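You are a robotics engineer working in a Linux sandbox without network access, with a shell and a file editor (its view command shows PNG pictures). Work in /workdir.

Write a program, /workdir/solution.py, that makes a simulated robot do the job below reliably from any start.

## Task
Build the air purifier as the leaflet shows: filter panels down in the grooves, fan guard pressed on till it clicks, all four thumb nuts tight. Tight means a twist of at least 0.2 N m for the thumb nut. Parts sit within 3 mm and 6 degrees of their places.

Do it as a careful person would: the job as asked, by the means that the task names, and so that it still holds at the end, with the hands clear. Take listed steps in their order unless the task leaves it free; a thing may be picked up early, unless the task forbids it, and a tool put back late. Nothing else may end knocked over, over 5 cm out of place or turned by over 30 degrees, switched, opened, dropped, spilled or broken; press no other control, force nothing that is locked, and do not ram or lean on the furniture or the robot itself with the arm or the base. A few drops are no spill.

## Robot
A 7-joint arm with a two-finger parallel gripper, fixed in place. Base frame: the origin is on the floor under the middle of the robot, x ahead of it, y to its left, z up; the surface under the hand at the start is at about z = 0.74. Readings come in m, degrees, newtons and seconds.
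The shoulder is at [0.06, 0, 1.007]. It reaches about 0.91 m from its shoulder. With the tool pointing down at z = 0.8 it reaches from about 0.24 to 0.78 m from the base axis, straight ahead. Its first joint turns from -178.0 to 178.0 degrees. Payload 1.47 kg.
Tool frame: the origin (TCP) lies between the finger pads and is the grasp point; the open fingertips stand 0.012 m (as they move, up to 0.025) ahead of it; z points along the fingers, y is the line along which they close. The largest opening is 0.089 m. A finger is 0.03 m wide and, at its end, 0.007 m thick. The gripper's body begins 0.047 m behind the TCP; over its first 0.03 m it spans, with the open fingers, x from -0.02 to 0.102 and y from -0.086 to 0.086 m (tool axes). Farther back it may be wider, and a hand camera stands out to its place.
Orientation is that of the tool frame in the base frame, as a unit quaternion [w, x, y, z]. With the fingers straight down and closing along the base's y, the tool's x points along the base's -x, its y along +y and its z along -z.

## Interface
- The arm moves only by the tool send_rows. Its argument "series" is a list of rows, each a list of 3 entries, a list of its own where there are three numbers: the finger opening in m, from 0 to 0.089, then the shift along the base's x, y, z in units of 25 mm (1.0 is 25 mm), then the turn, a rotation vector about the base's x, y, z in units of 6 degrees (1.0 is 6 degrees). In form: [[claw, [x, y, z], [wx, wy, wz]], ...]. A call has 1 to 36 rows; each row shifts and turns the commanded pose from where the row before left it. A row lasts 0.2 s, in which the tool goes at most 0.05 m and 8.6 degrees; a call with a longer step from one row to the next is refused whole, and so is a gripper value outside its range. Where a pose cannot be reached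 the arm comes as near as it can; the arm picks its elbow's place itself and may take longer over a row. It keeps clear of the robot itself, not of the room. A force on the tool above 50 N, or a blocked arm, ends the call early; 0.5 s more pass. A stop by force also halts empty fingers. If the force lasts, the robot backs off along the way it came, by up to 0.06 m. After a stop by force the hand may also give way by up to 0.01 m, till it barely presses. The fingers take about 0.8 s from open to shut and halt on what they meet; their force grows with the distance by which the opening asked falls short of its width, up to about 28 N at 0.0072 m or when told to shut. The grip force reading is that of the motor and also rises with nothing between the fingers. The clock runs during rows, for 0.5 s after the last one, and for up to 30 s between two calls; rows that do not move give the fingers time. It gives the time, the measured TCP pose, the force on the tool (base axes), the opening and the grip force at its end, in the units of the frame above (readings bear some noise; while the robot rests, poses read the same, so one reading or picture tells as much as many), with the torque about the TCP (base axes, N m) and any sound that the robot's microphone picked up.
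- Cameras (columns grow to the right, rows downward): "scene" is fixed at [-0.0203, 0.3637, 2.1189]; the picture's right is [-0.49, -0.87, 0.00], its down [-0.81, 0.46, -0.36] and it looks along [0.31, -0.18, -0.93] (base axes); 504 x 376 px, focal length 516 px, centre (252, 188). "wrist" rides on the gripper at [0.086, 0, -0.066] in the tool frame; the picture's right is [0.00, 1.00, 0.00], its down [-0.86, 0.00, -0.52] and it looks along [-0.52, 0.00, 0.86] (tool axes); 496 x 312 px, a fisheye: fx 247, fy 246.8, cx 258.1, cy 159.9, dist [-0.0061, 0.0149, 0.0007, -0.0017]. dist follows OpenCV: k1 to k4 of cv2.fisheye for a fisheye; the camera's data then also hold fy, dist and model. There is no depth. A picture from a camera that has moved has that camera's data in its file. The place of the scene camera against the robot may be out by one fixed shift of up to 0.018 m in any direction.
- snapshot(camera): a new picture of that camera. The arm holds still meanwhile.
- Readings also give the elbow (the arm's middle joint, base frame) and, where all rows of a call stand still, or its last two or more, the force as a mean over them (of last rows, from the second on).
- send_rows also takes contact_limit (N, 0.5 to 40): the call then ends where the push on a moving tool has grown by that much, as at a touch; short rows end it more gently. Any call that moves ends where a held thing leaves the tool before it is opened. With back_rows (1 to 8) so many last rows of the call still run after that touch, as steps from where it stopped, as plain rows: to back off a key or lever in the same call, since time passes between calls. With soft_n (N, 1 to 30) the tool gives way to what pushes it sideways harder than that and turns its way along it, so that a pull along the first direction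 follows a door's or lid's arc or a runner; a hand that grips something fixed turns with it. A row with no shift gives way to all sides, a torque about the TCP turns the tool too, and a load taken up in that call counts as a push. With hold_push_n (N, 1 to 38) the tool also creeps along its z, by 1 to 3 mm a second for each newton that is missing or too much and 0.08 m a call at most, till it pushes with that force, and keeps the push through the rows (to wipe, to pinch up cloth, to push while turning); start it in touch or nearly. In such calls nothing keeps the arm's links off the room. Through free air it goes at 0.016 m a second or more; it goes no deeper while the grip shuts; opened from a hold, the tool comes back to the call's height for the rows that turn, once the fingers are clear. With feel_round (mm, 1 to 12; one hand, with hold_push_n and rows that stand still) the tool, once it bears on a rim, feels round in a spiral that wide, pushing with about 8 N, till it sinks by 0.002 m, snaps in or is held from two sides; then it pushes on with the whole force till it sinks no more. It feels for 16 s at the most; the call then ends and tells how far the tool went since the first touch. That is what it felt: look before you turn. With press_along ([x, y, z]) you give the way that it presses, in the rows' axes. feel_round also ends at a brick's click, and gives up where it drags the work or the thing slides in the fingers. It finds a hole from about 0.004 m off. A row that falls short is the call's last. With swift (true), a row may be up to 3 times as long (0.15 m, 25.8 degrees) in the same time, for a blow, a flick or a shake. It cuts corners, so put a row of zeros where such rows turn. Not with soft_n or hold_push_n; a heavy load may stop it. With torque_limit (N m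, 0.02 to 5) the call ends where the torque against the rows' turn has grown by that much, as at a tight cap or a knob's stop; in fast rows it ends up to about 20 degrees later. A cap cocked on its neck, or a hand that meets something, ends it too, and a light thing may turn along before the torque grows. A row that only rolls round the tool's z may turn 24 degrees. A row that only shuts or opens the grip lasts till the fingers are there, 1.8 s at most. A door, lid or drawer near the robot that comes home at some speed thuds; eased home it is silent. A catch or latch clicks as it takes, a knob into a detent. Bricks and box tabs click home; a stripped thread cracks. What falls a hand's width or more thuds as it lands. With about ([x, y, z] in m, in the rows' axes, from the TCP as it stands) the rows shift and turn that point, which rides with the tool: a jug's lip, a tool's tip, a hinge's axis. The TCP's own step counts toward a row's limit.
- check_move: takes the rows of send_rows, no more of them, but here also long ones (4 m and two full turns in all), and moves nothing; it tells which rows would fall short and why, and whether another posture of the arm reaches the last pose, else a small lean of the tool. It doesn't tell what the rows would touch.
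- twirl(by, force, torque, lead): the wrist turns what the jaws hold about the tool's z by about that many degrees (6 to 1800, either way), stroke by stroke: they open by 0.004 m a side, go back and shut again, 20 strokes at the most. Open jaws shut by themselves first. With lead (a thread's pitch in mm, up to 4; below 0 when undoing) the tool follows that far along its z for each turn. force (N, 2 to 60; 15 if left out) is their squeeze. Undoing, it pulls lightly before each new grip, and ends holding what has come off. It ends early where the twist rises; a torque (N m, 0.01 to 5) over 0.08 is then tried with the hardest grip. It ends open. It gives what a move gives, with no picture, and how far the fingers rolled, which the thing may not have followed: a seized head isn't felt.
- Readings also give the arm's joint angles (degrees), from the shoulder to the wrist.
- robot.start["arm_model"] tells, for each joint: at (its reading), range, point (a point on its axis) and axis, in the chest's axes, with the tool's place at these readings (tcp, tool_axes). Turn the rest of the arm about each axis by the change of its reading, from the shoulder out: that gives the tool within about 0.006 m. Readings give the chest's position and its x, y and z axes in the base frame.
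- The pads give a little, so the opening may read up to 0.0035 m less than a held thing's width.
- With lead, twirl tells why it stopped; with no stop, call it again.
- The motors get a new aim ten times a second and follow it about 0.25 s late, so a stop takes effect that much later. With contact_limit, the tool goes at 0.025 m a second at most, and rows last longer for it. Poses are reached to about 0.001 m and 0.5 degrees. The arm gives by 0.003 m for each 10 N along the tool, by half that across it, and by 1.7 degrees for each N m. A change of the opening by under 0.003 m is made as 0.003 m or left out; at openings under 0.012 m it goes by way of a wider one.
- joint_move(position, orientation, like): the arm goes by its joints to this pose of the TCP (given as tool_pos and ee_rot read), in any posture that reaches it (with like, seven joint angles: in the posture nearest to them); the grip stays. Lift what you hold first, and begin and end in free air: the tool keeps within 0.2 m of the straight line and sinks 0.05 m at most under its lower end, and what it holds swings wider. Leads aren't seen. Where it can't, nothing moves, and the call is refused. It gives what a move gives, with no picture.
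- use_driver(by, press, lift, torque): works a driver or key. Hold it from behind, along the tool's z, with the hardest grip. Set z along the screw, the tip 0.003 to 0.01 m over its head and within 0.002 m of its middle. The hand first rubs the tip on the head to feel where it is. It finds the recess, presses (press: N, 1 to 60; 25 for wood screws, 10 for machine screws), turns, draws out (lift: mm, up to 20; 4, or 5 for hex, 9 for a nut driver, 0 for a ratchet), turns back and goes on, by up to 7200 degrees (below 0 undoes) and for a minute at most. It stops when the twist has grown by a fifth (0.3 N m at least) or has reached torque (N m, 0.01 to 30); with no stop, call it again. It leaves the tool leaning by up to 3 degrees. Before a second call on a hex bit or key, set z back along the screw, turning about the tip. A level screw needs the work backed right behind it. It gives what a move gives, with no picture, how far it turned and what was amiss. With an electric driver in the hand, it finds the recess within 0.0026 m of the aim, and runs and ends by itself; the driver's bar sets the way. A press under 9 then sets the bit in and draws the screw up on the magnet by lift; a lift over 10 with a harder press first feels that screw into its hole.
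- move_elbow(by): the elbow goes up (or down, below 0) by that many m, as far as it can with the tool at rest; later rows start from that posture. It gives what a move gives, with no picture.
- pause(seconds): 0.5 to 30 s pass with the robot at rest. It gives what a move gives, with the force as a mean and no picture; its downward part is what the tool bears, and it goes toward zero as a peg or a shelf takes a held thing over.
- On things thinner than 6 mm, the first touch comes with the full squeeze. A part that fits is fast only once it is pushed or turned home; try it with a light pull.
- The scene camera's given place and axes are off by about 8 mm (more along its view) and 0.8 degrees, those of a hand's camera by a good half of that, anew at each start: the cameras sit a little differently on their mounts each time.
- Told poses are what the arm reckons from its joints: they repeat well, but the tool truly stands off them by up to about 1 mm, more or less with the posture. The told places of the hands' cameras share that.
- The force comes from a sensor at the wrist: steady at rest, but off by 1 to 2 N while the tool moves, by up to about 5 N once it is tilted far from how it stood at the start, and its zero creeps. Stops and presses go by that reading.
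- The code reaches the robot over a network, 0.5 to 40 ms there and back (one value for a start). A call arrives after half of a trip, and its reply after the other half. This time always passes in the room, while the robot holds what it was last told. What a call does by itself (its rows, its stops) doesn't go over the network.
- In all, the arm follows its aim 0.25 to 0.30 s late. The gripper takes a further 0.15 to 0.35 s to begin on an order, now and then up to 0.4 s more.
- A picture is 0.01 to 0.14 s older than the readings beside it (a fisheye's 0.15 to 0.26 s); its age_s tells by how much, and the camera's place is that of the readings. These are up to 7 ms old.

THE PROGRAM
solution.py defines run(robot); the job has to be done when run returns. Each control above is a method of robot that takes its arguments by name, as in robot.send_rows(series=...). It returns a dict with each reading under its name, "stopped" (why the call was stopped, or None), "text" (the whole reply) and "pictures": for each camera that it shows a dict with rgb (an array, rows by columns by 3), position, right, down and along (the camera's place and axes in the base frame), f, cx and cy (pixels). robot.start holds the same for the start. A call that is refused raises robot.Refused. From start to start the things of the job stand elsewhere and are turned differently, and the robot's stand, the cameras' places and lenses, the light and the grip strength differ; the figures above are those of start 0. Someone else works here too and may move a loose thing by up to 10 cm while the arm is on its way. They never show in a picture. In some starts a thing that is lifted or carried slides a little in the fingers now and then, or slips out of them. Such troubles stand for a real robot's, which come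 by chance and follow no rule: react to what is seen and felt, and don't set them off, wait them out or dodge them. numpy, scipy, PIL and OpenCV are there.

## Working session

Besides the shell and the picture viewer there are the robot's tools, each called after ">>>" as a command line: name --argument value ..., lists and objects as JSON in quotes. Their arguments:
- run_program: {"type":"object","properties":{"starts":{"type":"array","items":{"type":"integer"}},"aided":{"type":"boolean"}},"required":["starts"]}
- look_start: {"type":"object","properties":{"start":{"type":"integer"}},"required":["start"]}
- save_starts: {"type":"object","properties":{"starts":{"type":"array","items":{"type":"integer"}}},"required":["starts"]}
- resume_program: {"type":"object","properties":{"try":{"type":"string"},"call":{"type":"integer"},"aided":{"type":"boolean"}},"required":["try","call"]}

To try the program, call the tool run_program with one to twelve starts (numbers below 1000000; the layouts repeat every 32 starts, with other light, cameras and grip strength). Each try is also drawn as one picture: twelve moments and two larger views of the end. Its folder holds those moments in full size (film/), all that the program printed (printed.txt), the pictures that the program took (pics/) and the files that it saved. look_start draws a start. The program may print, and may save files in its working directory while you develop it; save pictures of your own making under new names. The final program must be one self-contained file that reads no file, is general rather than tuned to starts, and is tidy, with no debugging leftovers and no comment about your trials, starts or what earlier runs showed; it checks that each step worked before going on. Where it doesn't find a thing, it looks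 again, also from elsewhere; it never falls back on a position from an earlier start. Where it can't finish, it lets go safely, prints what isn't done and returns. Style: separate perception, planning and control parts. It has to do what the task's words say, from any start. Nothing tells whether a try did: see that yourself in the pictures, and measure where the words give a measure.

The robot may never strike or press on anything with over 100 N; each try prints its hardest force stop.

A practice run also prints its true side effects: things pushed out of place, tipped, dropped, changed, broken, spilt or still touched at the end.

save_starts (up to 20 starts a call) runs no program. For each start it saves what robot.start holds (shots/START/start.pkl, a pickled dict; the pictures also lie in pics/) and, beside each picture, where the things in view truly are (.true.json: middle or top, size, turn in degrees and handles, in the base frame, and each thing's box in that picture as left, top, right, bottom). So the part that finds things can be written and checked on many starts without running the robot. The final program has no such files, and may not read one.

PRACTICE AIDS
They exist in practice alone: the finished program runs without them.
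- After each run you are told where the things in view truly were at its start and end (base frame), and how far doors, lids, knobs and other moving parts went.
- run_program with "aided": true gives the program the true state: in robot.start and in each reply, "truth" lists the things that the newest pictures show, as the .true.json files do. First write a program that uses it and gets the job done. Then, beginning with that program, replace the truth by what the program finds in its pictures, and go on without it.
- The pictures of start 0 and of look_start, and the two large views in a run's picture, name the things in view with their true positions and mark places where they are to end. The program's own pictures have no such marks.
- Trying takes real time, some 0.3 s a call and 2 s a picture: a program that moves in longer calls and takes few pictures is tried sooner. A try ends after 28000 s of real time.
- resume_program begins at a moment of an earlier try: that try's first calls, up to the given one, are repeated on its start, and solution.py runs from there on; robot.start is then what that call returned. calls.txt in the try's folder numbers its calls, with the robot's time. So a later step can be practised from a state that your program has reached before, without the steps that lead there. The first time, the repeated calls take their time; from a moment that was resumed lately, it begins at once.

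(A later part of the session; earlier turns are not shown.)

```bash
cd /workdir && cat src/10_geometry.py src/20_shapes.py
```

```text
"""Assembles the air purifier: posts, filter panels, fan deck, fan, guard and thumb nuts."""
import re
from functools import lru_cache
from itertools import product

import cv2
import numpy as np
from scipy import ndimage
from scipy.linalg import block_diag
from scipy.spatial.transform import Rotation

MM = 0.001
EX, EY, EZ = np.eye(3)


# ======================================================================================
# Geometry
# ======================================================================================

def pose(position=(0, 0, 0), rotation=None):
    """A 4 x 4 pose from a position and a rotation matrix."""
    matrix = np.eye(4)
    matrix[:3, 3] = position
    if rotation is not None:
        matrix[:3, :3] = rotation
    return matrix


def turn(vector):
    return Rotation.from_rotvec(np.asarray(vector, float)).as_matrix()


def turning(start, end):
    """The least rotation that takes one direction to another."""
    axis = np.cross(start, end)
    return turn((unit(axis) if axis.any() else EX) * np.arctan2(np.linalg.norm(axis), start @ end))


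def rotvec(rotation):
    return Rotation.from_matrix(rotation[:3, :3]).as_rotvec()


def upright(x, y, z, yaw=0.0):
    """The pose of a thing that stands upright, turned by yaw degrees."""
    return pose((x, y, z), turn(EZ * np.radians(yaw)))


def shifted(matrix, offset):
    return pose(matrix[:3, 3] + offset, matrix[:3, :3])


def inverse(matrix):
    return np.linalg.inv(matrix)


def apply(matrix, points):
    return np.asarray(points, float) @ matrix[:3, :3].T + matrix[:3, 3]


def yaw_of(matrix):
    return np.degrees(np.arctan2(matrix[1, 0], matrix[0, 0]))


def tilt_of(matrix):
    return np.degrees(np.arccos(np.clip(matrix[2, 2], -1, 1)))


def azimuth(point):
    return np.degrees(np.arctan2(point[1], point[0]))


def heading(yaw):
    return np.array([np.cos(np.radians(yaw)), np.sin(np.radians(yaw)), 0.0])


def wrap(angle, period=360.0):
    return (angle + period / 2) % period - period / 2


def unit(vectors):
    return vectors / np.maximum(np.linalg.norm(vectors, axis=-1, keepdims=True), 1e-12)


def within(outline, point):
    """How far a point lies within an outline on the table; below zero outside it."""
    return cv2.pointPolygonTest(outline, (float(point[0]), float(point[1])), True)


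def gap(a, b):
    """The level distance between two points."""
    return float(np.hypot(a[0] - b[0], a[1] - b[1]))


# ======================================================================================
# Models of the parts (mm; the origin is the middle of a part's foot)
# ======================================================================================

DARK, TEAL, WHITE, GOLD, STEEL, CREASE, WOOD = range(7)      # how a face looks; a crease may not show at all


class Shape:
    """Solids that hide what lies behind them, and edges that can be found in a picture.

    An edge sample holds its point, its tangent, the normal of the face that it borders,
    the way out of that face, the face's look, and the depth of the side face beyond it
    (0: the edge counts only as an outline; infinite: it is painted on).
    """

    def __init__(self, look):
        self.look = look
        self.boxes, self.tubes, self.walls, self.samples = [], [], [], []

    def box(self, low, high):
        self.boxes.append((np.minimum(low, high) * MM, np.maximum(low, high) * MM))

    def tube(self, outer, z0, z1, inner=0.0, at=(0, 0), look=None, count=0):
        self.tubes.append(np.array([*at, inner, outer, z0, z1]) * MM)
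        if count:
            self.walls.append((self.tubes[-1], self.look if look is None else look, count))

    def edge(self, start, end, face, out, count, look=None, side=0.0):
        start, end = np.array(start, float), np.array(end, float)
        for share in (np.arange(count) + 1.0) / (count + 1.0):
            self._sample(start + share * (end - start), unit(end - start), face, out, look, side)

    def rim(self, radius, z, count, face="top", at=(0, 0), look=None, side=0.0):
        """A circle that borders a top, an underside, a hole in either, or the upper or lower end of a wall."""
        for angle in (np.arange(count) + 0.5) * 360.0 / count:
            radial = heading(angle)
            normal, out = {"top": (EZ, radial), "hole": (EZ, -radial), "under": (-EZ, radial), "bore": (-EZ, -radial),
                           "foot": (radial, -EZ), "brim": (radial, EZ)}[face]
            self._sample(np.array([*at, z]) + radius * radial, np.cross(EZ, radial), normal, out, look, side)

    def block(self, low, high, step, look=None, axes=(0, 1, 2), solid=True):
        """A box with those of its edges that run along the given axes."""
        low, high = np.minimum(low, high).astype(float), np.maximum(low, high).astype(float)
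        if solid:
            self.box(low, high)
        for along in axes:
            for face, out in (((along + 1) % 3, (along + 2) % 3), ((along + 2) % 3, (along + 1) % 3)):
                for up, over in ((1, 1), (1, -1), (-1, 1), (-1, -1)):
                    start = low.copy()
                    start[face] = (high if up > 0 else low)[face]
                    start[out] = (high if over > 0 else low)[out]
                    end = start.copy()
                    end[along] = high[along]
                    count = max(1, int(round((high - low)[along] / step)))
                    self.edge(start, end, up * np.eye(3)[face], over * np.eye(3)[out], count, look)

    def plate(self, half, z0, z1, count, raised=False):
        """A square plate with the outline of its top or, if it stands raised, with its whole outline."""
        self.box((-half, -half, z0), (half, half, z1))
        for angle in range(0, 360, 90):
            out, along = heading(angle), heading(angle + 90)
            top, foot = half * out + z1 * EZ, half * out + (z0 + 0.3) * EZ
            self.edge(top - half * along, top + half * along, EZ, out, count, side=0 if raised else z1 - z0)
            if raised:
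                self.edge(foot - half * along, foot + half * along, out, -EZ, count)

    def _sample(self, point, tangent, face, out, look, side):
        self.samples.append([*(point * MM), *tangent, *face, *out, self.look if look is None else look, side * MM])

    def finish(self):
        self.samples = np.array(self.samples, float).reshape(-1, 14)
        self.low = np.array([b[0] for b in self.boxes]).reshape(-1, 3)
        self.high = np.array([b[1] for b in self.boxes]).reshape(-1, 3)
        self.tubes = np.array(self.tubes, float).reshape(-1, 6)
        self.hull = np.array([corner for low, high in self.boxes for corner in product(*zip(low, high))]
                             + [(x, y, z) + radius * heading(angle) for x, y, _, radius, *ends in self.tubes
                                for z in ends for angle in range(0, 360, 15)])
        self.extent = self.hull.min(0), self.hull.max(0)
        self.middle = (self.extent[0] + self.extent[1]) / 2
        self.radius = np.linalg.norm(self.extent[1] - self.middle)
        return self

    def edges_from(self, eye):
        """All edge samples, with the outlines of round walls as seen from the eye."""
        rows = [self.samples]
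        for (x, y, _, radius, z0, z1), look, count in self.walls:
            away = eye[:2] - (x, y)
            distance = np.hypot(*away)
            if distance < 1.2 * radius:
                continue
            for sign in (1, -1):
                out = heading(azimuth(away) + sign * np.degrees(np.arccos(radius / distance)))
                face = np.cross(out, EZ) * sign
                for z in z0 + (z1 - z0) * (np.arange(count) + 1.0) / (count + 1.0):
                    rows.append([[*(np.array([x, y, z]) + radius * out), *EZ, *face, *out, look, -1.0]])
        return np.vstack(rows)

    def contains(self, points):
        points = points[:, None]
        radii = np.linalg.norm(points[..., :2] - self.tubes[:, :2], axis=2)
        levels = np.dstack([radii, np.broadcast_to(points[..., 2], radii.shape)])
        return (((points > self.low) & (points < self.high)).all(2).any(1)
                | ((levels > self.tubes[:, 2::2]) & (levels < self.tubes[:, 3::2])).all(2).any(1))

    def first_hit(self, eye, rays):
        """How far along each ray, in lengths of that ray, the first solid lies."""
        rays = np.where(np.abs(rays) < 1e-9, 1e-9, rays)[:, None, :]
        a, b = (self.low - eye) / rays, (self.high - eye) / rays
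        enter, leave = np.minimum(a, b).max(2), np.maximum(a, b).min(2)
        hits = [np.where((enter < leave) & (enter > 0), enter, np.inf)]
        if len(self.tubes):
            a, b = (self.tubes[:, 4] - eye[2]) / rays[..., 2], (self.tubes[:, 5] - eye[2]) / rays[..., 2]
            offset = eye[:2] - self.tubes[:, :2]
            speed = (rays[..., :2] ** 2).sum(2)
            nearest = -(rays[..., :2] * offset).sum(2) / speed
            miss = (offset ** 2).sum(1) - nearest ** 2 * speed
            inner, outer = (np.sqrt(np.maximum(self.tubes[:, k] ** 2 - miss, 0) / speed) for k in (2, 3))
            enter = np.maximum(np.minimum(a, b), nearest - outer)
            leave = np.minimum(np.maximum(a, b), nearest + outer)
            enter = np.where(np.abs(enter - nearest) < inner, nearest + inner, enter)
            hits.append(np.where((enter < leave) & (enter > 0), enter, np.inf))
        return np.hstack(hits).min(1)


CORNERS = ((1, 1), (-1, 1), (-1, -1), (1, -1))
ROD_AT = 66.0


def base_shape():
    shape = Shape(WHITE)
    shape.plate(83.5, 0, 23.4, 36)
    for at in ROD_AT * np.array(CORNERS):
        shape.block((*(at - 3.85), 23.4), (*(at + 3.85), 113), 11, STEEL, axes=(2,))
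        shape.tube(3.0, 113, 133.5, at=at, look=STEEL, count=5)
    return shape.finish()


def post_shape():
    """A square core with a bore, and four ribs with the grooves between them."""
    shape = Shape(DARK)
    half, groove, core, bore, height = 13.85, 6.7, 8.8, 5.7, 90.1
    shape.block((-core, -core, 0), (core, core, height), 4, axes=(0, 1))
    for x, y in CORNERS:
        shape.block((x * groove, y * groove, 0), (x * half, y * half, height), 3.4, axes=(0, 1))
        shape.block((x * groove, y * groove, 0), (x * half, y * half, height), 6, axes=(2,), solid=False)
    for angle, (end, way) in product(range(0, 360, 90), ((height * EZ, EZ), (0 * EZ, -EZ))):
        out, along = heading(angle), heading(angle + 90)
        for depth, a, b, count, side in ((half, -half, -groove, 3, 7), (half, groove, half, 3, 7), (core, -groove, groove, 5, 4)):
            shape.edge(end + depth * out + a * along, end + depth * out + b * along, out, way, count, CREASE, side)
        shape.edge(end + bore * out - 5 * along, end + bore * out + 5 * along, way, -out, 4, CREASE, 10)
    return shape.finish()


def panel_shape():
    shape = Shape(TEAL)
    x, y, height = 56.0, 5.8, 88.75
    shape.block((-x, -y, 0), (x, y, height), 4.2)
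    for sign, (z, way) in product((1, -1), ((height, EZ), (0, -EZ))):
        shape.edge((sign * x, -y, z), (sign * x, y, z), way, sign * EX, 8, CREASE, height)
    return shape.finish()


def deck_shape():
    shape = Shape(WHITE)
    shape.plate(83.8, 0, 8, 36, raised=True)
    shape.tube(48.7, 8, 29.2, inner=45)
    shape.rim(45, 29.2, 48, "hole", look=CREASE, side=22)
    shape.rim(48.7, 29.2, 48, "top", look=CREASE, side=22)
    for at in ROD_AT * np.array(CORNERS):
        shape.rim(3.85, 8, 12, "hole", at=at, side=np.inf)
    return shape.finish()


def fan_shape():
    shape = Shape(DARK)
    shape.tube(44, 0, 17, count=3)
    shape.tube(16, 17, 33.3)
    shape.rim(44, 17, 60)
    shape.rim(44, 0, 60, "foot")
    shape.rim(10.9, 33.3, 48, look=GOLD, side=np.inf)
    return shape.finish()


def guard_shape():
    shape = Shape(TEAL)
    shape.tube(53.1, 0, 38.4, count=6)
    shape.tube(15, 38.4, 50.6)
    shape.rim(53.1, 38.4, 72)
    shape.rim(53.1, 0, 72, "foot")
    shape.rim(53.1, 38.4, 72, "brim", look=CREASE, side=3)
    shape.rim(15, 50.6, 30, look=CREASE, side=14)
    return shape.finish()


def nut_shape():
    """A knob with a brass insert, and a boss under it."""
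    shape = Shape(DARK)
    shape.tube(13.3, 4.7, 16, count=2)
    shape.tube(8, 0, 4.7)
    shape.rim(13.3, 16, 30)
    shape.rim(13.3, 16, 30, "brim", look=CREASE, side=11)
    shape.rim(13.3, 4.7, 30, "foot")
    shape.rim(5.5, 16, 20, look=GOLD, side=np.inf)
    shape.rim(3.3, 16, 12, "hole", look=CREASE, side=6)
    shape.rim(13.3, 4.7, 30, "under")
    shape.rim(13.3, 16, 30, "brim")
    shape.rim(8, 0, 20, "under")
    shape.rim(8, 0, 20, "under", look=CREASE, side=4.7)
    shape.rim(3.3, 0, 12, "bore", look=CREASE, side=6)
    return shape.finish()


def leaflet_shape():
    """A board that leans back along x."""
    shape = Shape(WHITE)
    foot, top, half = np.array([0.0, 0.0, 5.0]), np.array([148.0, 0.0, 265.0]), 210.0 * EY
    up = unit(top - foot)
    for low in np.arange(0, 1, 0.05):
        shape.box(foot + low * (top - foot) - half + 6 * EX, foot + (low + 0.05) * (top - foot) + half + 6 * EX)
    for start, end, out in ((foot - half, foot + half, -up), (top - half, top + half, up),
                            (foot - half, top - half, -EY), (foot + half, top + half, EY)):
        shape.edge(start, end, np.cross(up, EY), out, 30, side=np.inf)
    return shape.finish()


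def rack_shape():
    """The piece of the rack in which one panel stands: a board, and the two walls of a slot."""
    shape = Shape(WOOD)
    shape.box((-64, -30, -10), (64, 30, 0))
    for side in (1, -1):
        shape.box((-45, 7.6 * side, 0), (45, 12.6 * side, 18))
    return shape.finish()


def fingertip_reach(opening):
    """How far the fingertips stand ahead of the TCP; the fingers swing on 55 mm links."""
    return np.sqrt(0.055 ** 2 - (opening / 2 - 0.009) ** 2) - 0.030


def hand_shape(opening):
    """The fingers and the gripper's body in the tool's frame, with the outline of the fingers' ends."""
    shape = Shape(DARK)
    half, tip = opening / 2 / MM, (fingertip_reach(opening) / MM - 1.45) * EZ
    for way in (EY, -EY):
        inner, outer, near, far = tip + half * way, tip + (half + 7.9) * way, 15 * EX, -14.55 * EX
        shape.box(inner + far, outer + near - 17 * EZ)
        shape.box(inner - 15.5 * EX - 17 * EZ, outer + 4 * way + 15.5 * EX - 45 * EZ)
        shape.box(inner + 2 * way - 18 * EX - 45 * EZ, outer + 14 * way + 18 * EX - 80 * EZ)
        shape.box(outer + 14 * way - 18 * EX - 52 * EZ, outer + 34 * way + 18 * EX - 80 * EZ)
        shape.edge(inner + near + 1.5 * way, outer + near - 1.5 * way, EX, EZ, 4)
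        shape.edge(inner + 0.8 * near, inner + 0.8 * far, -way, EZ, 8)
        shape.edge(inner + far - 3 * EZ, inner + far - 16 * EZ, -way, -EX, 6)
        shape.edge(outer + near - 2 * EZ, outer + near - 14 * EZ, EX, way, 6)
    shape.box((-40, -60, -200), (40, 60, -55))
    return shape.finish()


SHAPES = {"base": base_shape(), "post": post_shape(), "panel": panel_shape(), "deck": deck_shape(),
          "fan": fan_shape(), "guard": guard_shape(), "nut": nut_shape(), "leaflet": leaflet_shape(),
          "rack": rack_shape()}

# The places of the parts on the base.
PLATE_TOP, POST_TOP, DECK_TOP = 25 * MM, 115 * MM, 123 * MM
SEATS = {
    "post": [upright(*ROD_AT * MM * np.array(corner), PLATE_TOP) for corner in CORNERS],
    "panel": [upright(*ROD_AT * MM * heading(yaw)[:2], PLATE_TOP, yaw + 90) for yaw in range(0, 360, 90)],
    "deck": [upright(0, 0, POST_TOP)],
    "fan": [upright(0, 0, DECK_TOP + 2 * MM)],
    "guard": [upright(0, 0, DECK_TOP + 2 * MM)],
    "nut": [upright(*ROD_AT * MM * np.array(corner), DECK_TOP) for corner in CORNERS],
}
# How far over its seat a part first meets what takes it, and how far over it stays until it is pressed or screwed.
ENTRY = {"post": 0.109, "panel": 0.090, "deck": 0.019, "fan": 0.020, "guard": 0.020, "nut": 0.011}
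RESTS_AT = {"post": 0.0, "panel": 0.0, "deck": 0.0, "fan": 0.0, "guard": 0.001, "nut": 0.0055}
SYMMETRY = {"post": 90, "panel": 180, "deck": 90, "fan": 30, "guard": 30, "nut": 30}      # turns that leave it the same
ROUND = ("fan", "guard", "nut")
# The turns, about its own x and y, with which a part can come to rest on a level top.
RESTING = {"post": ((0, 0), (90, 0)), "panel": ((0, 0), (90, 0), (0, 90)), "nut": ((0, 0), (42, 0), (90, 0), (180, 0))}


class Part:
    """A thing and its pose in the base frame.

    Once it is built in, it has the number of its seat. It is doubtful if it may not be standing as it should.
    """

    def __init__(self, kind, matrix, shape=None):
        self.kind, self.pose, self.shape = kind, matrix, shape or SHAPES[kind]
        self.seat, self.doubtful = None, False

    @property
    def position(self):
        return self.pose[:3, 3]

    @property
    def middle(self):
        return apply(self.pose, self.shape.middle)

    @property
    def corners(self):
        return apply(self.pose, list(product(*zip(*self.shape.extent))))

    @property
    def lowest(self):
        return apply(self.pose, self.shape.hull)[:, 2].min()

    def at(self, matrix):
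        return Part(self.kind, matrix, self.shape)

    def twins(self):
        """Its pose, and for a part that is the same both ways up also that turned over."""
        turned_over = self.pose @ pose(2 * self.shape.middle * EZ, turn(np.pi * EX))
        return [self.pose, turned_over] if self.kind in ("post", "panel") else [self.pose]
```

```bash
cd /workdir && cat src/50_reach.py src/55_grasp.py
```

```text
# ======================================================================================
# Planning: reach and paths
# ======================================================================================

SHOULDER = np.array([0.06, 0.0, 1.007])
WRIST_BACK, WRIST_SIDE = 0.247, 0.076      # the wrist's centre lies behind the TCP and off its axis
LONGEST, SHORTEST = 0.632, 0.125           # the span from shoulder to wrist that is used
WRIST_RANGE, LEAN_RANGE = 140.0, 72.0
DOWN = np.diag([-1.0, 1.0, -1.0])


def tool_down(position, yaw, lean=(0, 0, 0)):
    """The tool pointing down, turned by yaw and then leant by a rotation vector (radians)."""
    return pose(position, turn(lean) @ turn(EZ * np.radians(yaw)) @ DOWN)


def lean_of(tool):
    axis = np.cross(-EZ, tool[:3, 2])
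    return unit(axis) * np.arctan2(np.linalg.norm(axis), -tool[2, 2])


def tool_yaw(tool):
    return yaw_of(turn(-lean_of(tool)) @ tool[:3, :3] @ DOWN)


def bearing(point):
    return azimuth(point[:2] - SHOULDER[:2])


def radius_of(point):
    return gap(point, SHOULDER)


def at_bearing(angle, radius, z):
    return np.array([*SHOULDER[:2], z]) + radius * heading(angle)


def wrist_angle(tool):
    """How far the hand is turned from the middle of its range, where the camera is outermost."""
    return wrap(tool_yaw(tool) - bearing(tool[:3, 3]) - 180)


def wrist_centre(tool):
    axis = tool[:3, 2]
    flange = tool[:3, 3] - WRIST_BACK * axis
    return flange - WRIST_SIDE * unit(flange - SHOULDER - ((flange - SHOULDER) @ axis) * axis)


def span(tool):
    """The distance from the shoulder to the wrist's centre that the pose needs."""
    return float(np.linalg.norm(wrist_centre(tool) - SHOULDER))


def reachable(tool):
    return (-tool[2, 2] > np.cos(np.radians(LEAN_RANGE)) and SHORTEST < span(tool) < LONGEST
            and abs(wrist_angle(tool)) < WRIST_RANGE)


def drawn_in(tool):
    """The pose, moved toward the robot as far as the arm needs."""
    while span(tool) > LONGEST and radius_of(tool[:3, 3]) > 0.2:
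        tool = shifted(tool, -0.003 * heading(bearing(tool[:3, 3])))
    return tool


def line(start, end, step=0.04, step_turn=8.0):
    """Poses on the straight way from start to end, without the start."""
    shift, rotation = end[:3, 3] - start[:3, 3], rotvec(end @ inverse(start))
    count = int(max(1, np.ceil(np.linalg.norm(shift) / step), np.ceil(np.degrees(np.linalg.norm(rotation)) / step_turn)))
    return [pose(start[:3, 3] + share * shift, turn(share * rotation) @ start[:3, :3])
            for share in np.arange(1, count + 1) / count]


def nearest_between(start, end, tool):
    """The start pose, moved along the line toward the end as far as the tool has got."""
    way = unit(end[:3, 3] - start[:3, 3])
    return shifted(start, way * ((tool[:3, 3] - start[:3, 3]) @ way))


def arc(start, end, start_wrist):
    """Poses round the robot from start to end, the hand turning the way that its range allows."""
    a, b = (np.array([bearing(t[:3, 3]), radius_of(t[:3, 3]), t[2, 3], wrist, *lean_of(t)])
            for t, wrist in ((start, start_wrist), (end, wrist_angle(end))))
    change = b - a
    way = np.linalg.norm([np.radians(change[0]) * max(a[1], b[1]), change[1]])
    swing = np.hypot(change[0] + change[3], np.degrees(np.linalg.norm(change[4:])))
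    count = int(max(1, np.ceil(way / 0.02), np.ceil(swing / 7.5)))
    states = [a + change * share for share in np.arange(1, count) / count]
    return [start, *(tool_down(at_bearing(*s[:3]), s[0] + s[3] + 180, s[4:]) for s in states), end]


def at_height(tool, height):
    return drawn_in(shifted(tool, (height - tool[2, 3]) * EZ))


def lift(tool, start, end):
    """Poses over or under the tool's, from one height to another, without the first."""
    count = int(np.ceil(abs(end - start) / 0.02 - 1e-6))
    return [at_height(tool, height) for height in np.linspace(start, end, count + 1)[1:]]


# ======================================================================================
# Planning: room for the hand, grasps and places
# ======================================================================================

MARGINS = (0.002, 0.005, 0.009, 0.016)
HEADROOM = 0.018          # what the hand and its load keep over everything on their way, besides the margins
HIGHEST = 1.2
REGRASP_COST, TIP_COST, FAILED_COST = 8.0, 20.0, 12.0


def box_points(low, high, step):
    """Points on the faces of a box (mm), in m."""
    axes = [np.linspace(a, b, int(np.ceil(abs(b - a) / step)) + 1) for a, b in zip(low, high)]
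    points = np.stack(np.meshgrid(*axes, indexing="ij"), -1).reshape(-1, 3)
    return points[(np.isclose(points, low) | np.isclose(points, high)).any(1)] * MM


@lru_cache(maxsize=None)
def hand_points(*openings):
    """Points on the gripper's body, the camera and the fingers at the openings, in the tool's frame."""
    boxes = [((-24, -53, -47), (24, 53, -80), 9), ((-38, -53, -80), (38, 53, -150), 11), ((-42, -53, -150), (42, 53, -260), 18),
             ((-57, -24, -78), (-38, 24, -120), 10), ((38, -7, -82), (80, 7, -127), 10), ((80, -15, -58), (122, 15, -100), 10)]
    for opening, sign in product(openings, (1, -1)):
        half, tip = opening / 2 / MM, fingertip_reach(opening) / MM
        boxes += [((-x, sign * half, tip - front), (x, sign * (half + y), tip - back), step) for x, y, front, back, step in
                  ((15, 8, 0, 10, 6), (15.5, 13, 10, 45, 8), (15, 30, 45, 58, 10), (10, 48, 58, 85, 10))]
    return np.vstack([box_points(*box) for box in boxes])


WRIST_POINTS = 0.06 * unit(box_points((-1, -1, -1), (1, 1, 0), 0.25))


def swept(tool, points):
    """Points of the tool's frame, and points on the wrist, in the base frame."""
    return np.vstack([apply(tool, points), wrist_centre(tool) + WRIST_POINTS])


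def solid_corners(part):
    """Sets of points whose hulls hold the part."""
    shape, ways = part.shape, np.array([heading(angle)[:2] for angle in range(0, 361, 20)])
    solids = [list(product(*zip(low, high))) for low, high in zip(shape.low, shape.high)]
    for x, y, inner, outer, *ends in shape.tubes:
        for sector in [ways[k:k + 2] for k in range(len(ways) - 1)] if inner else [ways]:
            solids.append([[*((x, y) + radius * way), z] for way in sector for radius in (inner, outer) for z in ends])
    return [apply(part.pose, points) for points in solids]


class Relief:
    """The heights of what stands on the table, grown by each of the margins."""

    LOW, SIZE, STEP = np.array([-0.5, -1.0]), (1000, 800), 0.002

    def __init__(self, parts):
        height = np.zeros(self.SIZE, np.float32)
        for points in sorted((s for part in parts for s in solid_corners(part)), key=lambda s: s[:, 2].max()):
            outline = cv2.convexHull(np.round((points[:, :2] - self.LOW) / self.STEP).astype(np.int32))
            cv2.fillConvexPoly(height, outline, float(points[:, 2].max()))
        self.grown = []
        for margin in MARGINS:
            size = 2 * int(round(margin / self.STEP)) + 1
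            grown = cv2.dilate(height, cv2.getStructuringElement(cv2.MORPH_ELLIPSE, (size, size)))
            self.grown.append(np.maximum(grown + min(margin, 0.006), TABLE + 0.0015))

    def overlaps(self, points):
        """How far the points would have to rise to keep each of the margins."""
        cells = np.round((points[:, :2] - self.LOW) / self.STEP).astype(int)
        rows, columns = np.clip(cells[:, ::-1], 0, np.array(self.SIZE) - 1).T
        return np.array([(grown[rows, columns] - points[:, 2]).max() for grown in self.grown])

    def room(self, points):
        """How many of the margins the points keep."""
        return int((self.overlaps(points) < 0).sum())


def least_height(tool, points, relief, height):
    """The least height, from the given one up, at which points of the tool's frame are well above everything."""
    for _ in range(5):
        lacking = relief.overlaps(swept(at_height(tool, height), points))[-1] + HEADROOM
        if lacking > 0:
            height = min(height + 0.005 * np.ceil(lacking / 0.005), HIGHEST)
    return height


def plan_route(start, end, wrist, points, relief, loaded):
    """The way between two poses on which the given points of the tool's frame stay well above everything.

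    An empty hand goes high; a load is raised no sooner, and kept up no longer, than it has to be.
    """
    stations = arc(start, end, wrist)
    needs = np.array([least_height(tool, points, relief, TABLE + (0.0 if loaded else 0.125)) for tool in stations])
    needs[[0, -1]] = np.maximum(needs[[0, -1]], (start[2, 3], end[2, 3]))
    needs = np.minimum(np.maximum.accumulate(needs), np.maximum.accumulate(needs[::-1])[::-1]) if loaded else needs * 0 + needs.max()
    path, height = [start], start[2, 3]
    for here, there, level in zip(stations, stations[1:], np.maximum(needs[:-1], needs[1:])):
        path += lift(here, height, level) + [at_height(there, level)]
        height = level
    return path + lift(end, height, end[2, 3])


class Grasp:
    """A way to hold a part: the tool's pose in the part's frame, and the openings that go with it.

    A part can be built in only from a firm grasp; from any other it is put down and taken anew. Closing, the fingers
    turn the part about the spot till its faces, whose normal is across, lie flat on them.
    """

    def __init__(self, hold, width, opening, cost, firm=False, across=None, spot=None):
        self.hold, self.width, self.opening, self.cost, self.firm = hold, width, opening, cost, firm
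        self.across = hold[:3, 1] if across is None else across * np.sign(across @ hold[:3, 1])
        self.spot = apply(hold, (fingertip_reach(width) - 0.01) * EZ) if spot is None else spot
        self.misfit = np.arccos(min(self.across @ hold[:3, 1], 1))

    def squeezed(self, hold):
        """What becomes of the tool's pose in the part's frame when the fingers close."""
        spot = self.spot + hold[:3, 1] * ((hold[:3, 3] - self.spot) @ hold[:3, 1])
        return pose(self.spot, turning(hold[:3, 1], self.across)) @ pose(-spot) @ hold


@lru_cache(maxsize=None)
def attitude(yaw, lean, roll=0.0):
    """The tool's rotation: turned by yaw, leant about the line along which the fingers close, the camera upward, and rolled."""
    return turn(EZ * np.radians(yaw)) @ DOWN @ turn(EY * np.radians(lean)) @ turn(EX * np.radians(roll))


def pinch(at, yaw, width, lean=0.0, pad=(0.0, 0.0), roll=0.0):
    """The tool with the fingers' lowest corner at the height of a point, and a spot of the pads over it.

    The spot is given by its x in the tool's frame and its distance from the fingertips.
    """
    rotation, tip = attitude(yaw, lean, roll), fingertip_reach(width)
    position = at - rotation @ (pad[0], 0, tip - pad[1])
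    position[2] = at[2] - tip * rotation[2, 2] + 0.015 * abs(rotation[2, 0])
    return pose(position, rotation)


def post_grasps():
    for yaw, lean, twist in product(range(0, 360, 90), range(0, 71, 5), (0, -12, 12, -24, 24)):
        at = (0.062 - 0.010 * np.sin(np.radians(lean))) * EZ
        if not twist:
            yield Grasp(pinch(at, yaw, 0.028, lean, (0, 0.014)), 0.028, 0.044, lean / 20, lean <= 30)
        if lean >= 30:
            hold = pinch(at, yaw + twist, 0.028, lean, (0, 0.008))
            yield Grasp(hold, 0.028, 0.052, lean / 20 + abs(twist) / 8 + 0.6, across=heading(yaw + 90))


def panel_grasps():
    """The firm ones are at the middle of the upper edge, the others anywhere round the frame."""
    for yaw, lean, roll, along in product((0, 180), range(-30, 46, 15), (0, -2, 2, -4, 4, -7, 7), (0, -0.015, 0.015)):
        hold = pinch((along, 0, 0.067 - 0.006 * abs(np.sin(np.radians(lean)))), yaw, 0.012, lean, (0, 0.012), roll)
        yield Grasp(hold, 0.012, 0.028, abs(lean) / 12 + abs(roll) / 1.5 + abs(along) * 80, True, EY)
    outline = np.array(list(product((-0.056, 0.056), [0.0], (0.0, 0.089))))
    for yaw, lean, roll in product((0, 180), range(-90, 90, 15), (0, -10, 10, -22, 22)):
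        rotation = attitude(yaw, lean, roll)
        for x, z in (*product(np.linspace(-0.044, 0.044, 5), [0.077]), *product((-0.044, 0.044), (0.056, 0.034, 0.012))):
            spot, bite = np.array([x, 0, z]), 0.008 - abs(roll) * 0.0002
            if ((spot - outline) @ rotation[:, 2]).max() < 0.045:
                hold = pose(spot - (fingertip_reach(0.012) - bite) * rotation[:, 2], rotation)
                yield Grasp(hold, 0.012, 0.030 + abs(roll) * 0.0007, 3 + abs(lean) / 40 + abs(roll) / 5, False, EY, spot)


def deck_grasps():
    for angle, side in product(range(0, 360, 15), (90, -90)):
        at = 0.0471 * heading(angle) + 0.012 * EZ
        yield Grasp(pinch(at, angle + side, 0.005), 0.005, 0.020, abs(wrap(angle, 90)) / 60, True)


def round_grasps(width, lowest):
    for yaw, lean in product(range(0, 360, 15), range(0, 61, 5)):
        hold = pinch(lowest * EZ, yaw, width, lean, (-0.012 * min(1, lean / 45), 0.003 * min(1, lean / 15)))
        yield Grasp(hold, width, width + 0.016, lean / 15, lean == 0)


GRASPS = {kind: sorted(grasps, key=lambda grasp: grasp.cost) for kind, grasps in {
    "post": post_grasps(), "panel": panel_grasps(), "deck": deck_grasps(), "fan": round_grasps(0.032, 0.021),
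    "guard": round_grasps(0.030, 0.0405), "nut": round_grasps(0.026, 0.0035)}.items()}
# For taking a fallen part: spots on its axis, and the x on the pads at which they may lie.
HANDLES = {"post": (np.linspace(0.005, 0.085, 7), (-0.010, 0.0, 0.010)),
           "nut": ((0.007, 0.0103, 0.0135), np.linspace(-0.012, 0.012, 7))}


def loose_grasps(part):
    """Grasps for a post or a nut that lies anyhow, with fingers that close along a level line."""
    into, lowest, (spots, asides) = inverse(part.pose), part.lowest, HANDLES[part.kind]
    spots = [(along * EZ, apply(part.pose, along * EZ)) for along in spots]
    for yaw, lean in product(range(0, 360, 12), (-35, -25, -12, 0, 15, 30, 45, 55, 65)):
        closing, sine = into[:3, :3] @ heading(yaw + 90), np.sin(np.radians(lean))
        faces = [(0.028, EX), (0.028, EY)] if part.kind == "post" else [(0.026, unit(closing * (1, 1, 0))), (0.016, EZ)]
        width, across = max(faces, key=lambda face: abs(face[1] @ closing))
        misfit = np.arccos(min(abs(across @ closing), 1))
        if misfit > 0.8 or (part.kind == "post" and abs(closing[2]) > 0.55):
            continue
        for (spot, at), aside in product(spots, asides):
            for depth in {min(most, at[2] - lowest - 0.002) for most in (0.011, 0.005)}:
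                inset = (depth - 0.015 * abs(sine) - aside * sine) / np.cos(np.radians(lean))
                if inset > 0.001:
                    tool, opening = pinch(at - depth * EZ, yaw, width, lean, (aside, inset)), round(width + 0.014 + 0.025 * misfit, 3)
                    cost = 2 + 8 * misfit + abs(lean) / 40 + 60 * abs(aside) + 600 * max(0.006 - inset, 0)
                    yield Grasp(into @ tool, width, opening, cost, False, across, spot)


def resting(kind, hold, grasp):
    """How a held part is best put down: the cost of what remains to be done then, and its pose over the table's top.

    A nut may be let go from a little higher up, where the fingers would meet the table.
    """
    shape, points = SHAPES[kind], apply(hold, hand_points(grasp.width, grasp.opening))
    ups = [(0, EZ)] + [(0, -EZ)] * (kind in ("post", "panel"))
    if kind in RESTING:
        ups += [(TIP_COST, unit(-hold[:3, 2] * (1, 1, 0))), (2 * TIP_COST, -EZ)]
    for cost, up in ups:
        foot = (shape.hull @ up).min()
        drop = max(foot + 0.002 - (points @ up).min(), 0)
        if -hold[:3, 2] @ up > np.cos(np.radians(68)) and drop <= 0.009 * (kind == "nut"):
            rotation = turning(up, EZ)
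            return cost + 600 * drop, pose((drop - foot) * EZ - rotation @ shape.middle * (1, 1, 0), rotation)
    return np.inf, None


def way_off(tool):
    """The way in which the fingers leave a part: upward, but along their pads."""
    return unit(EZ - tool[2, 1] * tool[:3, 1])


def backed_off(tool, part, clearance):
    """The tool, moved off the part till the fingertips are so far clear of it."""
    way, tips = way_off(tool), apply(tool, [(x, 0, fingertip_reach(0.02)) for x in (-0.015, 0.015)])
    return drawn_in(shifted(tool, way * ((part.corners @ way).max() + clearance - (tips @ way).min())))


def pose_cost(tool, grasp, relief, rise):
    """What speaks against a pose of the tool that is come to from so much higher up."""
    if not (reachable(tool) and reachable(shifted(tool, rise * EZ))):
        return np.inf
    room = relief.room(swept(tool, hand_points(grasp.width, grasp.opening)))
    stretch = ramp(span(tool), LONGEST - 0.015, LONGEST)
    return (np.inf, 6.0, 2.0, 0.6, 0.0)[room] + (wrist_angle(tool) / 120) ** 4 + stretch + 2 * (1 + tool[2, 2])


def best_placing(kind, hold, grasp, places, relief):
    """The cheapest way to put a held part on one of the places: its cost, the place's number and the turn."""
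    options = [(pose_cost(place @ upright(0, 0, 0, yaw) @ hold, grasp, relief, ENTRY[kind] + 0.015), number, yaw)
               for number, place in places.items() for yaw in range(0, 360, SYMMETRY[kind])]
    return min(options, default=(np.inf, None, 0))


def plan_grasp(part, places, relief, failed=()):
    """The cheapest grasp, with its cost and the part's pose that it goes with. Tool poses that failed are avoided."""
    best, options = (np.inf, None, part.pose), list(product(GRASPS[part.kind], part.twins()))
    if part.doubtful and part.kind in HANDLES:
        options += [(grasp, part.pose) for grasp in loose_grasps(part)]
    for grasp, twin in sorted(options, key=lambda option: option[0].cost):
        if grasp.cost >= best[0]:
            break
        tool, onward = twin @ grasp.hold, np.inf
        cost = grasp.cost + pose_cost(tool, grasp, relief, 0.035)
        if cost < best[0]:
            cost += FAILED_COST * sum(np.abs((tool - other) * (0.03, 0.03, 0.03, 1)).max() < 0.012 for other in failed)
            if grasp.firm:
                onward = best_placing(part.kind, grasp.hold, grasp, places, relief)[0]
            if onward > REGRASP_COST and cost + REGRASP_COST < best[0]:
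                onward = REGRASP_COST + resting(part.kind, grasp.squeezed(grasp.hold), grasp)[0]
            best = min(best, (cost + onward, grasp, twin), key=lambda option: option[0])
    return best


def free_spot(part, hold, grasp, spots, places, relief):
    """A pose on the table to put a held part down in, from which it can well be taken again."""
    rest = resting(part.kind, hold, grasp)[1]
    if rest is None:
        return None
    low, high = part.shape.extent
    around = apply(rest, box_points(low / MM - 12, high / MM + 12, 12)) * (1, 1, 0) + 0.005 * EZ
    funnel = np.array([radius * heading(angle) + 0.6 * radius * EZ for radius in (0.04, 0.07, 0.1) for angle in range(0, 360, 8)])
    turned = tool_yaw(part.pose @ hold) - tool_yaw(rest @ hold) - bearing(part.position)
    options = []
    for spot, yaw in product([spot for spot in spots if 0.3 < radius_of(spot) < 0.68], range(-180, 180, 30)):
        site = upright(*spot, TABLE, turned + bearing(spot) + yaw)
        room = relief.room(apply(site, around))
        if room:
            cost = pose_cost(site @ rest @ hold, grasp, relief, 0.035) + 1.5 * (len(MARGINS) - room)
            cost += 4 * gap(spot, part.position) + abs(yaw) / 150 + 40 * max(radius_of(spot) - 0.6, 0)
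            options.append((cost + 2 * (relief.room(apply(site, funnel)) == 0), site @ rest))
    best, tried = (np.inf, None), []
    for cost, place in sorted(options, key=lambda option: option[0]):
        if len(tried) < 6 and cost < best[0] - 2 and not any(np.abs(place - other).max() < 0.05 for other in tried):
            tried.append(place)
            again = part.at(shifted(place, (TABLE - part.at(place).lowest) * EZ))
            again.doubtful = tilt_of(place) % 180 > 1 or (part.kind == "nut" and tilt_of(place) > 1)
            best = min(best, (cost + min(plan_grasp(again, places, relief)[0], 100), place), key=lambda option: option[0])
    return best[1]


def star(radius, points, twists):
    """Strokes that pass close by a centre: their ends (x, y), each with a turn in degrees."""
    step = 180 - 360 / points
    return [np.array([*radius * heading(k * step)[:2], twists[k % len(twists)]]) for k in range(points)]


STROKES = (star(0.0012, 12, (0,)) + star(0.0016, 12, (0.4, 0.4, 0.4, -0.4, -0.4, -0.4))
           + star(0.0024, 16, (0, 0, 0.8, 0.8, 0, 0, -0.8, -0.8)) + star(0.0038, 20, (0,)))
```

```bash
cd /workdir && cat src/45_scene.py src/70_arm.py src/99_run.py
```

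```text
# ======================================================================================
# Perception: keeping track of the parts
# ======================================================================================

COUNTS = {"base": 1, "leaflet": 1, "deck": 1, "guard": 1, "panel": 4, "fan": 1, "post": 4, "nut": 4}
# How a part may shift in the fingers: across the line along which they close, along it, and upward.
IN_FINGERS = {"panel": np.array([0.0005, 0.0001, 0.005, 1e-5, 0.03, 1e-5]),
              "deck": np.array([0.0005, 0.0005, 0.005, 0.04, 0.04, 0.01])}
IN_SEAT = np.array([0.0007, 0.0007, 0.005, 1e-5, 1e-5, 0.01])


def prior(found, expected):
    """Of two poses that a picture cannot tell apart, the one nearer to where it is expected weighs more."""
    return 1 - 15 * np.linalg.norm(found[:3, 3] - expected[:3, 3])


class Scene:
    """The parts that are on the table or built in. Phantoms are what a close look has shown not to be a part."""

    def __init__(self):
        self.parts, self.phantoms, self.racks, self.places, self.palette = [], [], [], [], Palette()
        self.table = None

    def all(self, kind):
        return [part for part in self.parts if part.kind == kind]

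    def loose(self, kind=None):
        return [part for part in self.parts if part.seat is None and part.kind in SEATS and kind in (None, part.kind)]

    def missing(self, kind):
        return COUNTS[kind] - len(self.all(kind))

    @property
    def base(self):
        return self.all("base")[0]

    @property
    def assembly(self):
        return [self.base] + [part for part in self.parts if part.seat is not None]

    def without(self, part):
        return [other for other in self.parts if other is not part]

    def on_base(self, part):
        return gap(part.middle, self.base.position) < 0.11

    def free_seats(self, kind):
        taken = [part.seat for part in self.all(kind)]
        return {number: self.base.pose @ seat for number, seat in enumerate(SEATS[kind]) if number not in taken}

    def spots(self):
        """Points that must be table, since they lie among places where parts have stood, away from fallen parts."""
        hull = cv2.convexHull(np.array(self.places, np.float32))
        grid = product(np.arange(-0.3, 0.8, 0.025), np.arange(-0.7, 0.7, 0.025))
        spots = [np.array(spot) for spot in grid if within(hull, spot) > 0] + self.places
        return [spot for spot in spots if all(gap(spot, part.middle) > 0.15 for part in self.loose() if part.doubtful)]

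    def take_in(self, views, low, high):
        """Checks the loose parts against the views, and looks in the area for those that are missing."""
        for part in self.loose():
            if self.confirm(part, nearest_views(views, part, 3)) is False:
                self.parts.remove(part)
        atlas, untouched = Atlas(views, self.palette, low, high), self.table is None
        if untouched:
            self.table = atlas.table_outline(self.base.corners[:, :2])
        atlas.add(self.parts + self.racks)
        for search, kind in product((self.find_standing, self.find_seated, self.find_fallen), COUNTS):
            found = search(atlas, kind) if self.missing(kind) else []
            found = [part for part in found if not any(same_pose(part, other, 0.005) for other in self.phantoms)][:self.missing(kind)]
            atlas.add(found)
            self.parts += found
            for part in found:
                part.doubtful = not (untouched and search == self.find_standing)
                if not part.doubtful:
                    self.note(part)

    def note(self, part):
        """Keeps what a part that stands as it should tells about the table and the rack."""
        if part.kind != "leaflet":
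            self.places.append(part.position[:2])
        if part.kind == "panel":
            self.racks.append(Part("rack", part.pose))

    def reconsider(self, part, views):
        """Finds anew, from close views, how a part lies; tells whether it is there at all."""
        atlas = Atlas(views, self.palette, part.middle - 0.1, part.middle + 0.1)
        atlas.add(self.without(part) + self.racks)
        found = [other for other in find_anyhow(atlas, part.kind, self.table, 0.55, [part.pose])
                 if gap(other.middle, part.middle) < 0.02 + part.shape.radius]
        if found:
            part.pose = found[0].pose
        else:
            self.parts.remove(part)
            self.phantoms.append(part)
        trace(" examined", part.kind, len(found), part.middle * 1000, versus(part))  #dbg
        return bool(found)

    def find_standing(self, atlas, kind):
        return find(atlas, kind, self.missing(kind) + sum(other.kind == kind for other in self.phantoms))

    def find_seated(self, atlas, kind):
        found, first_open = [], next((each for each in SEATS if self.free_seats(each)), None)
        for number, place in self.free_seats(kind).items() if kind == first_open else ():
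            part = Part(kind, shifted(place, RESTS_AT[kind] * EZ))
            if self.sits(part, nearest_views(atlas.views, part, 4), 0.62):
                part.seat = number
                found.append(part)
        return found

    def find_fallen(self, atlas, kind):
        return find_anyhow(atlas, kind, self.table, 0.45) if kind in SEATS else []

    def confirm(self, part, views, reaches=(6, 4, 2, 2)):
        """Corrects a part's place on the table by the views; False if it is not there, None if they do not tell."""
        trial = part.at(part.pose)
        fit = Fit([trial], views, self.without(part), reaches, ON_TABLE * (0.25, 0.25, 1, 1, 1, 0.4), pose(part.middle))
        trace("  confirm", part.kind, fit.agreement, fit.expected, diff(trial.pose, part.pose), versus(trial))  #dbg
        if fit.expected < 20:
            return None
        if fit.agreement < 0.42:
            return False
        part.pose = trial.pose
        return True

    def sits(self, part, views, least=0.5):
        """Whether the views show the part in its pose, and not above it."""
        trials = [part.at(shifted(part.pose, rise * EZ)) for rise in (0.0, 0.004, 0.008)]
        fits = [Fit([trial], views, self.without(part), (4, 3, 2), IN_SEAT) for trial in trials]
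        fit, trial = max(zip(fits, trials), key=lambda pair: pair[0].agreeing * prior(pair[1].pose, part.pose))
        trace("  sits", part.kind, fit.agreement, fit.expected, diff(trial.pose, part.pose), versus(trial))  #dbg
        return fit.agreement > least and trial.position[2] - part.position[2] < 0.003

    def fit_assembly(self, views, reaches=(6, 4, 2, 2), spread=NEAR_BY, motion=np.eye(4)):
        """Fits what is built so far as one body; returns the fit and the motion that it asks for."""
        motion = shifted(motion, (TABLE - (motion @ self.base.pose)[2, 3]) * EZ)
        copies = [part.at(motion @ part.pose) for part in self.assembly]
        lead = [part for part in copies if part.kind in ("deck", "guard", "nut")] or copies
        others = copies + [part for part in self.parts if part not in self.assembly]
        before = lead[0].pose
        fit = Fit(lead, views, others, reaches, spread)
        trace("  assembly", fit.agreement, fit.expected, fit.doubt * 1000, diff(lead[0].pose, before), versus(lead[0]))  #dbg
        return fit, lead[0].pose @ inverse(before) @ motion

    def correct_assembly(self, views, doubt):
        """Corrects the pose of what is built so far if the views fix it that well, and tells so."""
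        fit, motion = self.fit_assembly(views)
        return fit.doubt < doubt and self.move_assembly(fit, motion)

    def find_assembly(self, views):
        """Looks for what is built so far round its last place; tells whether it was found."""
        lead = ([part for part in self.assembly if part.kind == "deck"] or [self.base])[0]
        atlas = Atlas(views, self.palette, lead.position - 0.3, lead.position + 0.3)
        motions = [np.eye(4)]
        for _, guess in atlas.candidates(lead.kind, 5, lead.position[2]):
            turned = wrap(yaw_of(guess) - yaw_of(lead.pose), 90) + yaw_of(lead.pose)
            motions.append(upright(*guess[:3, 3], turned) @ inverse(lead.pose))
        fits = [self.fit_assembly(views, (14, 8, 5, 3, 2), ON_TABLE, motion) for motion in motions]
        return self.move_assembly(*max(fits, key=lambda result: result[0].agreement))

    def move_assembly(self, fit, motion):
        if fit.agreement > 0.55:
            for part in self.assembly:
                part.pose = motion @ part.pose
        return fit.agreement > 0.55

    def fit_held(self, view):
        """The pose of the part in the hand, which may have slid down in the fingers."""
        held = view.carried[1]
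        start, results = held.pose, []
        about = upright(*apply(view.tool, 0.015 * EZ), azimuth(view.tool[:3, 1]) - 90)
        for slide in (0.0, 0.003, 0.006, 0.009, 0.012):
            held.pose = shifted(start, -slide * EZ)
            fit = Fit([held], [view], self.parts, (5, 3, 2, 2), IN_FINGERS.get(held.kind, UP_OR_DOWN), about)
            results.append((fit.agreeing * prior(held.pose, start), fit.agreement, held.pose))
            if fit.agreement > 0.8:
                break
        _, agreement, best = max(results, key=lambda result: result[0])
        held.pose = best if agreement > 0.45 else start
        trace("  held", len(results), agreement, fit.expected, diff(held.pose, start), versus(held))  #dbg
        return held.pose

# ======================================================================================
# Control: the arm, the gripper and the wrist camera
# ======================================================================================

OPEN = 0.089
UPRIGHT_ARM = (0.478, 1.08)                       # the hand's radius and height with which the upper arm stands upright
PLAIN_ARM = (0.508, 1.08)                         # the same a little farther out
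PLAIN_JOINTS = (5.5, 0.0, 92.0, 0.0, 82.0)        # the second to the sixth joint there


class Arm:
    """Sends poses as rows and keeps track of the pose that the robot has been told."""

    def __init__(self, robot):
        self.robot, self.reading = robot, robot.start
        self.aim, self.checks = self.tool, 1
        self.opening, self.sounds = OPEN, []
        self.mount = Mount(inverse(self.tool) @ camera_pose(robot.start["pictures"]["wrist"]))

    @property
    def tool(self):
        w, x, y, z = self.reading["ee_rot"]
        return pose(self.reading["tool_pos"], Rotation.from_quat([x, y, z, w]).as_matrix())

    @property
    def width(self):
        return self.reading["width"]

    @property
    def force(self):
        return np.array(self.reading.get("mean force", self.reading["ft_force"]))

    @property
    def wrist(self):
        """The hand's turn from the middle of its range, on the side where the last joint is."""
        joint = self.reading["joint angles"][6]
        return wrap(wrist_angle(self.aim) + joint) - joint

    @property
    def wound(self):
        """Whether the first and the third joint have turned far against each other, which shortens the reach."""
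        return abs(self.reading["joint angles"][2]) > 50

    def unwind(self):
        """Turns those joints back; the upper arm has to stand upright."""
        angle = bearing(self.aim[:3, 3])
        self.reading = self.robot.joint_move(position=at_bearing(angle, *PLAIN_ARM).tolist(), orientation=self.reading["ee_rot"],
                                             like=np.array([angle, *PLAIN_JOINTS, -wrist_angle(self.aim)]).tolist())
        self.lose_track()

    def look(self):
        return View(self.robot.snapshot(camera="wrist")["pictures"]["wrist"], self.mount, self.width)

    def follow(self, poses, rest=0, **options):
        """Goes through the poses and rests for some rows; tells why it was stopped, if it was."""
        poses = list(poses)
        poses += [poses[-1] if poses else self.aim] * rest
        for first in range(0, len(poses), 36):
            rows, aims = [], [self.aim]
            for target in poses[first:first + 36]:
                shift = np.round(target[:3, 3] - aims[-1][:3, 3], 4)
                rotation = np.round(np.degrees(rotvec(target @ inverse(aims[-1]))), 1)
                if np.abs(shift).max() < 1.5e-4 and np.abs(rotation).max() < 0.15:
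                    shift, rotation = np.zeros(3), np.zeros(3)
                rows.append([float(self.opening), (shift / 0.025).tolist(), (rotation / 6).tolist()])
                aims.append(pose(aims[-1][:3, 3] + shift, turn(np.radians(rotation)) @ aims[-1][:3, :3]))
            self.reading = self.robot.send_rows(series=rows, **options)
            self.aim, stopped = aims[-1], self.reading["stopped"]
            self.sounds.append(str(self.reading.get("heard", "")))
            touch = re.match(r"stopped in row (\d+).*lies on the row's line", stopped or "")
            if "soft_n" in options or "hold_push_n" in options or (stopped and not touch):
                self.lose_track()
            elif touch:
                self.aim = nearest_between(aims[int(touch[1]) - 1], aims[int(touch[1])], self.tool)
            elif "out of reach" in self.reading["text"]:
                self.lose_track()
            if stopped:
                return stopped
        return None

    def short_of(self, target):
        return np.linalg.norm(self.tool[:3, 3] - target[:3, 3]) > 0.004

    def lose_track(self):
        self.aim, self.checks = self.tool, 0

    def regain_track(self):
        """In free air the tool stands where it was told to, which corrects the record of that."""
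        self.checks = min(self.checks + 1, 3)
        off = self.tool @ inverse(self.aim)
        self.aim = pose(self.aim[:3, 3] + (self.tool[:3, 3] - self.aim[:3, 3]) / self.checks,
                        turn(rotvec(off) / self.checks) @ self.aim[:3, :3])

    def move(self, target, step=0.03, rest=1, **options):
        """A straight move in free air."""
        stopped = self.follow(line(self.aim, target, step), rest, **options)
        self.regain_track()
        return stopped

    def travel(self, path):
        """Follows a path through free air, and puts the elbow back up if it has swung aside."""
        poses = [step for a, b in zip(path, path[1:]) for step in line(a, b, 0.03, 8.3)]
        stopped = self.follow(poses, rest=2)
        if not stopped:
            self.regain_track()
            if abs(np.sin(np.radians(self.reading["joint angles"][1:3])).prod()) > 0.3:
                trace(" elbow", state(self))  #dbg
                self.reading = self.robot.move_elbow(by=0.2)
                trace("   now", state(self))  #dbg
        return stopped

    def lower(self, way, limit=3.0):
        """Goes straight down by so much, or till the push grows by the limit; tells if it touched."""
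        return self.follow(line(self.aim, shifted(self.aim, -way * EZ), 0.002), contact_limit=limit)

    def grip(self, opening):
        if opening != self.opening:
            self.opening = opening
            self.follow([], rest=2)

    def twirl(self, **options):
        self.reading = self.robot.twirl(**options)
        self.lose_track()
        self.opening = self.width
        return self.reading["stopped"]


def run(robot):
    builder = Builder(robot)
    for stage in (builder.build, builder.withdraw):
        try:
            stage()
        except (Mishap, robot.Refused) as trouble:
            print("Stopped:", trouble)
    undone = [name for kind, name in NAMES.items() if not builder.done(kind)]
    print("Not done: " + ", ".join(undone) if undone else "The air purifier is built.")
```

```bash
cd /workdir && ls runs/024_start74 && grep -n "MISHAP" runs/024_start*/printed.txt | cut -c1-160; grep -n -B30 -m1 "did not go in" runs/024_start74/printed.txt | cut -c1-200 | head -5; cat exp/dbg.py
```

```text
calls.txt
ck.pkl
film
film.png
log.pkl
out.txt
pics
printed.txt
solution.py
import pickle as _pickle, time as _time, traceback as _tb
_KIND={'purifier base':'base','corner post':'post','filter panel':'panel','fan deck':'deck','fan unit':'fan','fan guard':'guard','thumb nut':'nut'}
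_OUT=[]; _LOG=[]; _TRUTH=[[]]
def trace(*a):
    if _OUT: print(*[(' '.join('%.1f'%v for v in x).join('[]') if isinstance(x,np.ndarray) else '%.2f'%x if isinstance(x,(float,np.floating)) else x) for x in a],file=_OUT[0],flush=True)
def six(m): return np.r_[m[:3,3]*1000,np.degrees(rotvec(m))]
def diff(a,b): return np.r_[(a[:3,3]-b[:3,3])*1000,np.degrees(rotvec(a@inverse(b)))]
def versus(part):
    c=part.middle; T=[t for t in _TRUTH[0] if _KIND.get(t['name'])==part.kind]
    if not T: return ''
    t=min(T,key=lambda t:np.linalg.norm(np.array(t['centre'])-c))
    return 'vs truth %.1f %.1f %.1f yaw %.1f tilt %.1f/%d'%(*((c-np.array(t['centre']))*1000),0 if part.kind in ROUND else wrap(yaw_of(part.pose)-t['yaw'],90),tilt_of(part.pose),t['tilt'])
def state(a,stop=None):
    return '#%d t%d z%.1f off[%.1f %.1f %.1f] F[%.1f %.1f %.1f] w%.1f j[%d %d %d %d] %s %s'%(_CALLS[0],a.reading['time_s'],(a.tool[2,3]-TABLE)*1000,*diff(a.tool,a.aim)[:3],*a.force,a.width*1000,*(a.reading['joint angles'][k] for k in (0,1,2,6)),(stop or '').replace('the force on the tool changed by as much as was asked','touch').split('; the commanded')[0][:110],a.reading.get('heard',''))
_CALLS=[0]
class _Spy:
    def __init__(s,r): s.r=r; s.start=r.start; s.Refused=r.Refused; _TRUTH[0]=r.start.get('truth',[])
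    def __getattr__(s,n):
        def f(**k):
            out=getattr(s.r,n)(**k); _CALLS[0]+=1
            if out.get('truth'): _TRUTH[0]=out['truth']
            if out.get('heard'): trace('HEARD',out['heard'],_CALLS[0])
            return out
        return f
_look=Builder.look
def _logged_look(s):
    v=_look(s); _B[:]=[s]
    _LOG.append(dict(call=_CALLS[0],rgb=v.rgb.astype(np.uint8),told=v.told,width=s.arm.width,truth=_TRUTH[0],parts=[(p.kind,p.pose.copy(),p.seat) for p in s.scene.parts],held=[(p.kind,p.pose.copy()) for p in v.carried[1:]]))
    return v
_B=[]; Builder.look=_logged_look
_run=run
def run(robot):
    _OUT.append(open('out.txt','w')); t0=_time.process_time()
    try: _run(_Spy(robot))
    except Exception: trace(_tb.format_exc()); print('CRASH')
    finally:
        trace('cpu',_time.process_time()-t0)
        if _B:
            m=_B[0].arm.mount; pic={k:v for k,v in robot.start['pictures']['wrist'].items() if k!='rgb'}
            _pickle.dump(dict(log=_LOG,told=m.told,error=m.error,pic=pic),open('log.pkl','wb'))
_CK=[]
def checkpoint(b,kind):
    a=b.arm; trace('STEP',kind,_CALLS[0])
    _CK.append(dict(call=_CALLS[0],kind=kind,aim=a.aim,opening=a.opening,error=a.mount.error,told=a.mount.told,parts=[(p.kind,p.pose,p.seat,p in b.finished,p.doubtful) for p in b.scene.parts],racks=[p.pose for p in b.scene.racks],places=list(b.scene.places),table=b.scene.table,pal=(b.scene.palette.table,list(b.scene.palette.samples))))
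    _pickle.dump(_CK,open('ck.pkl','wb'))
```

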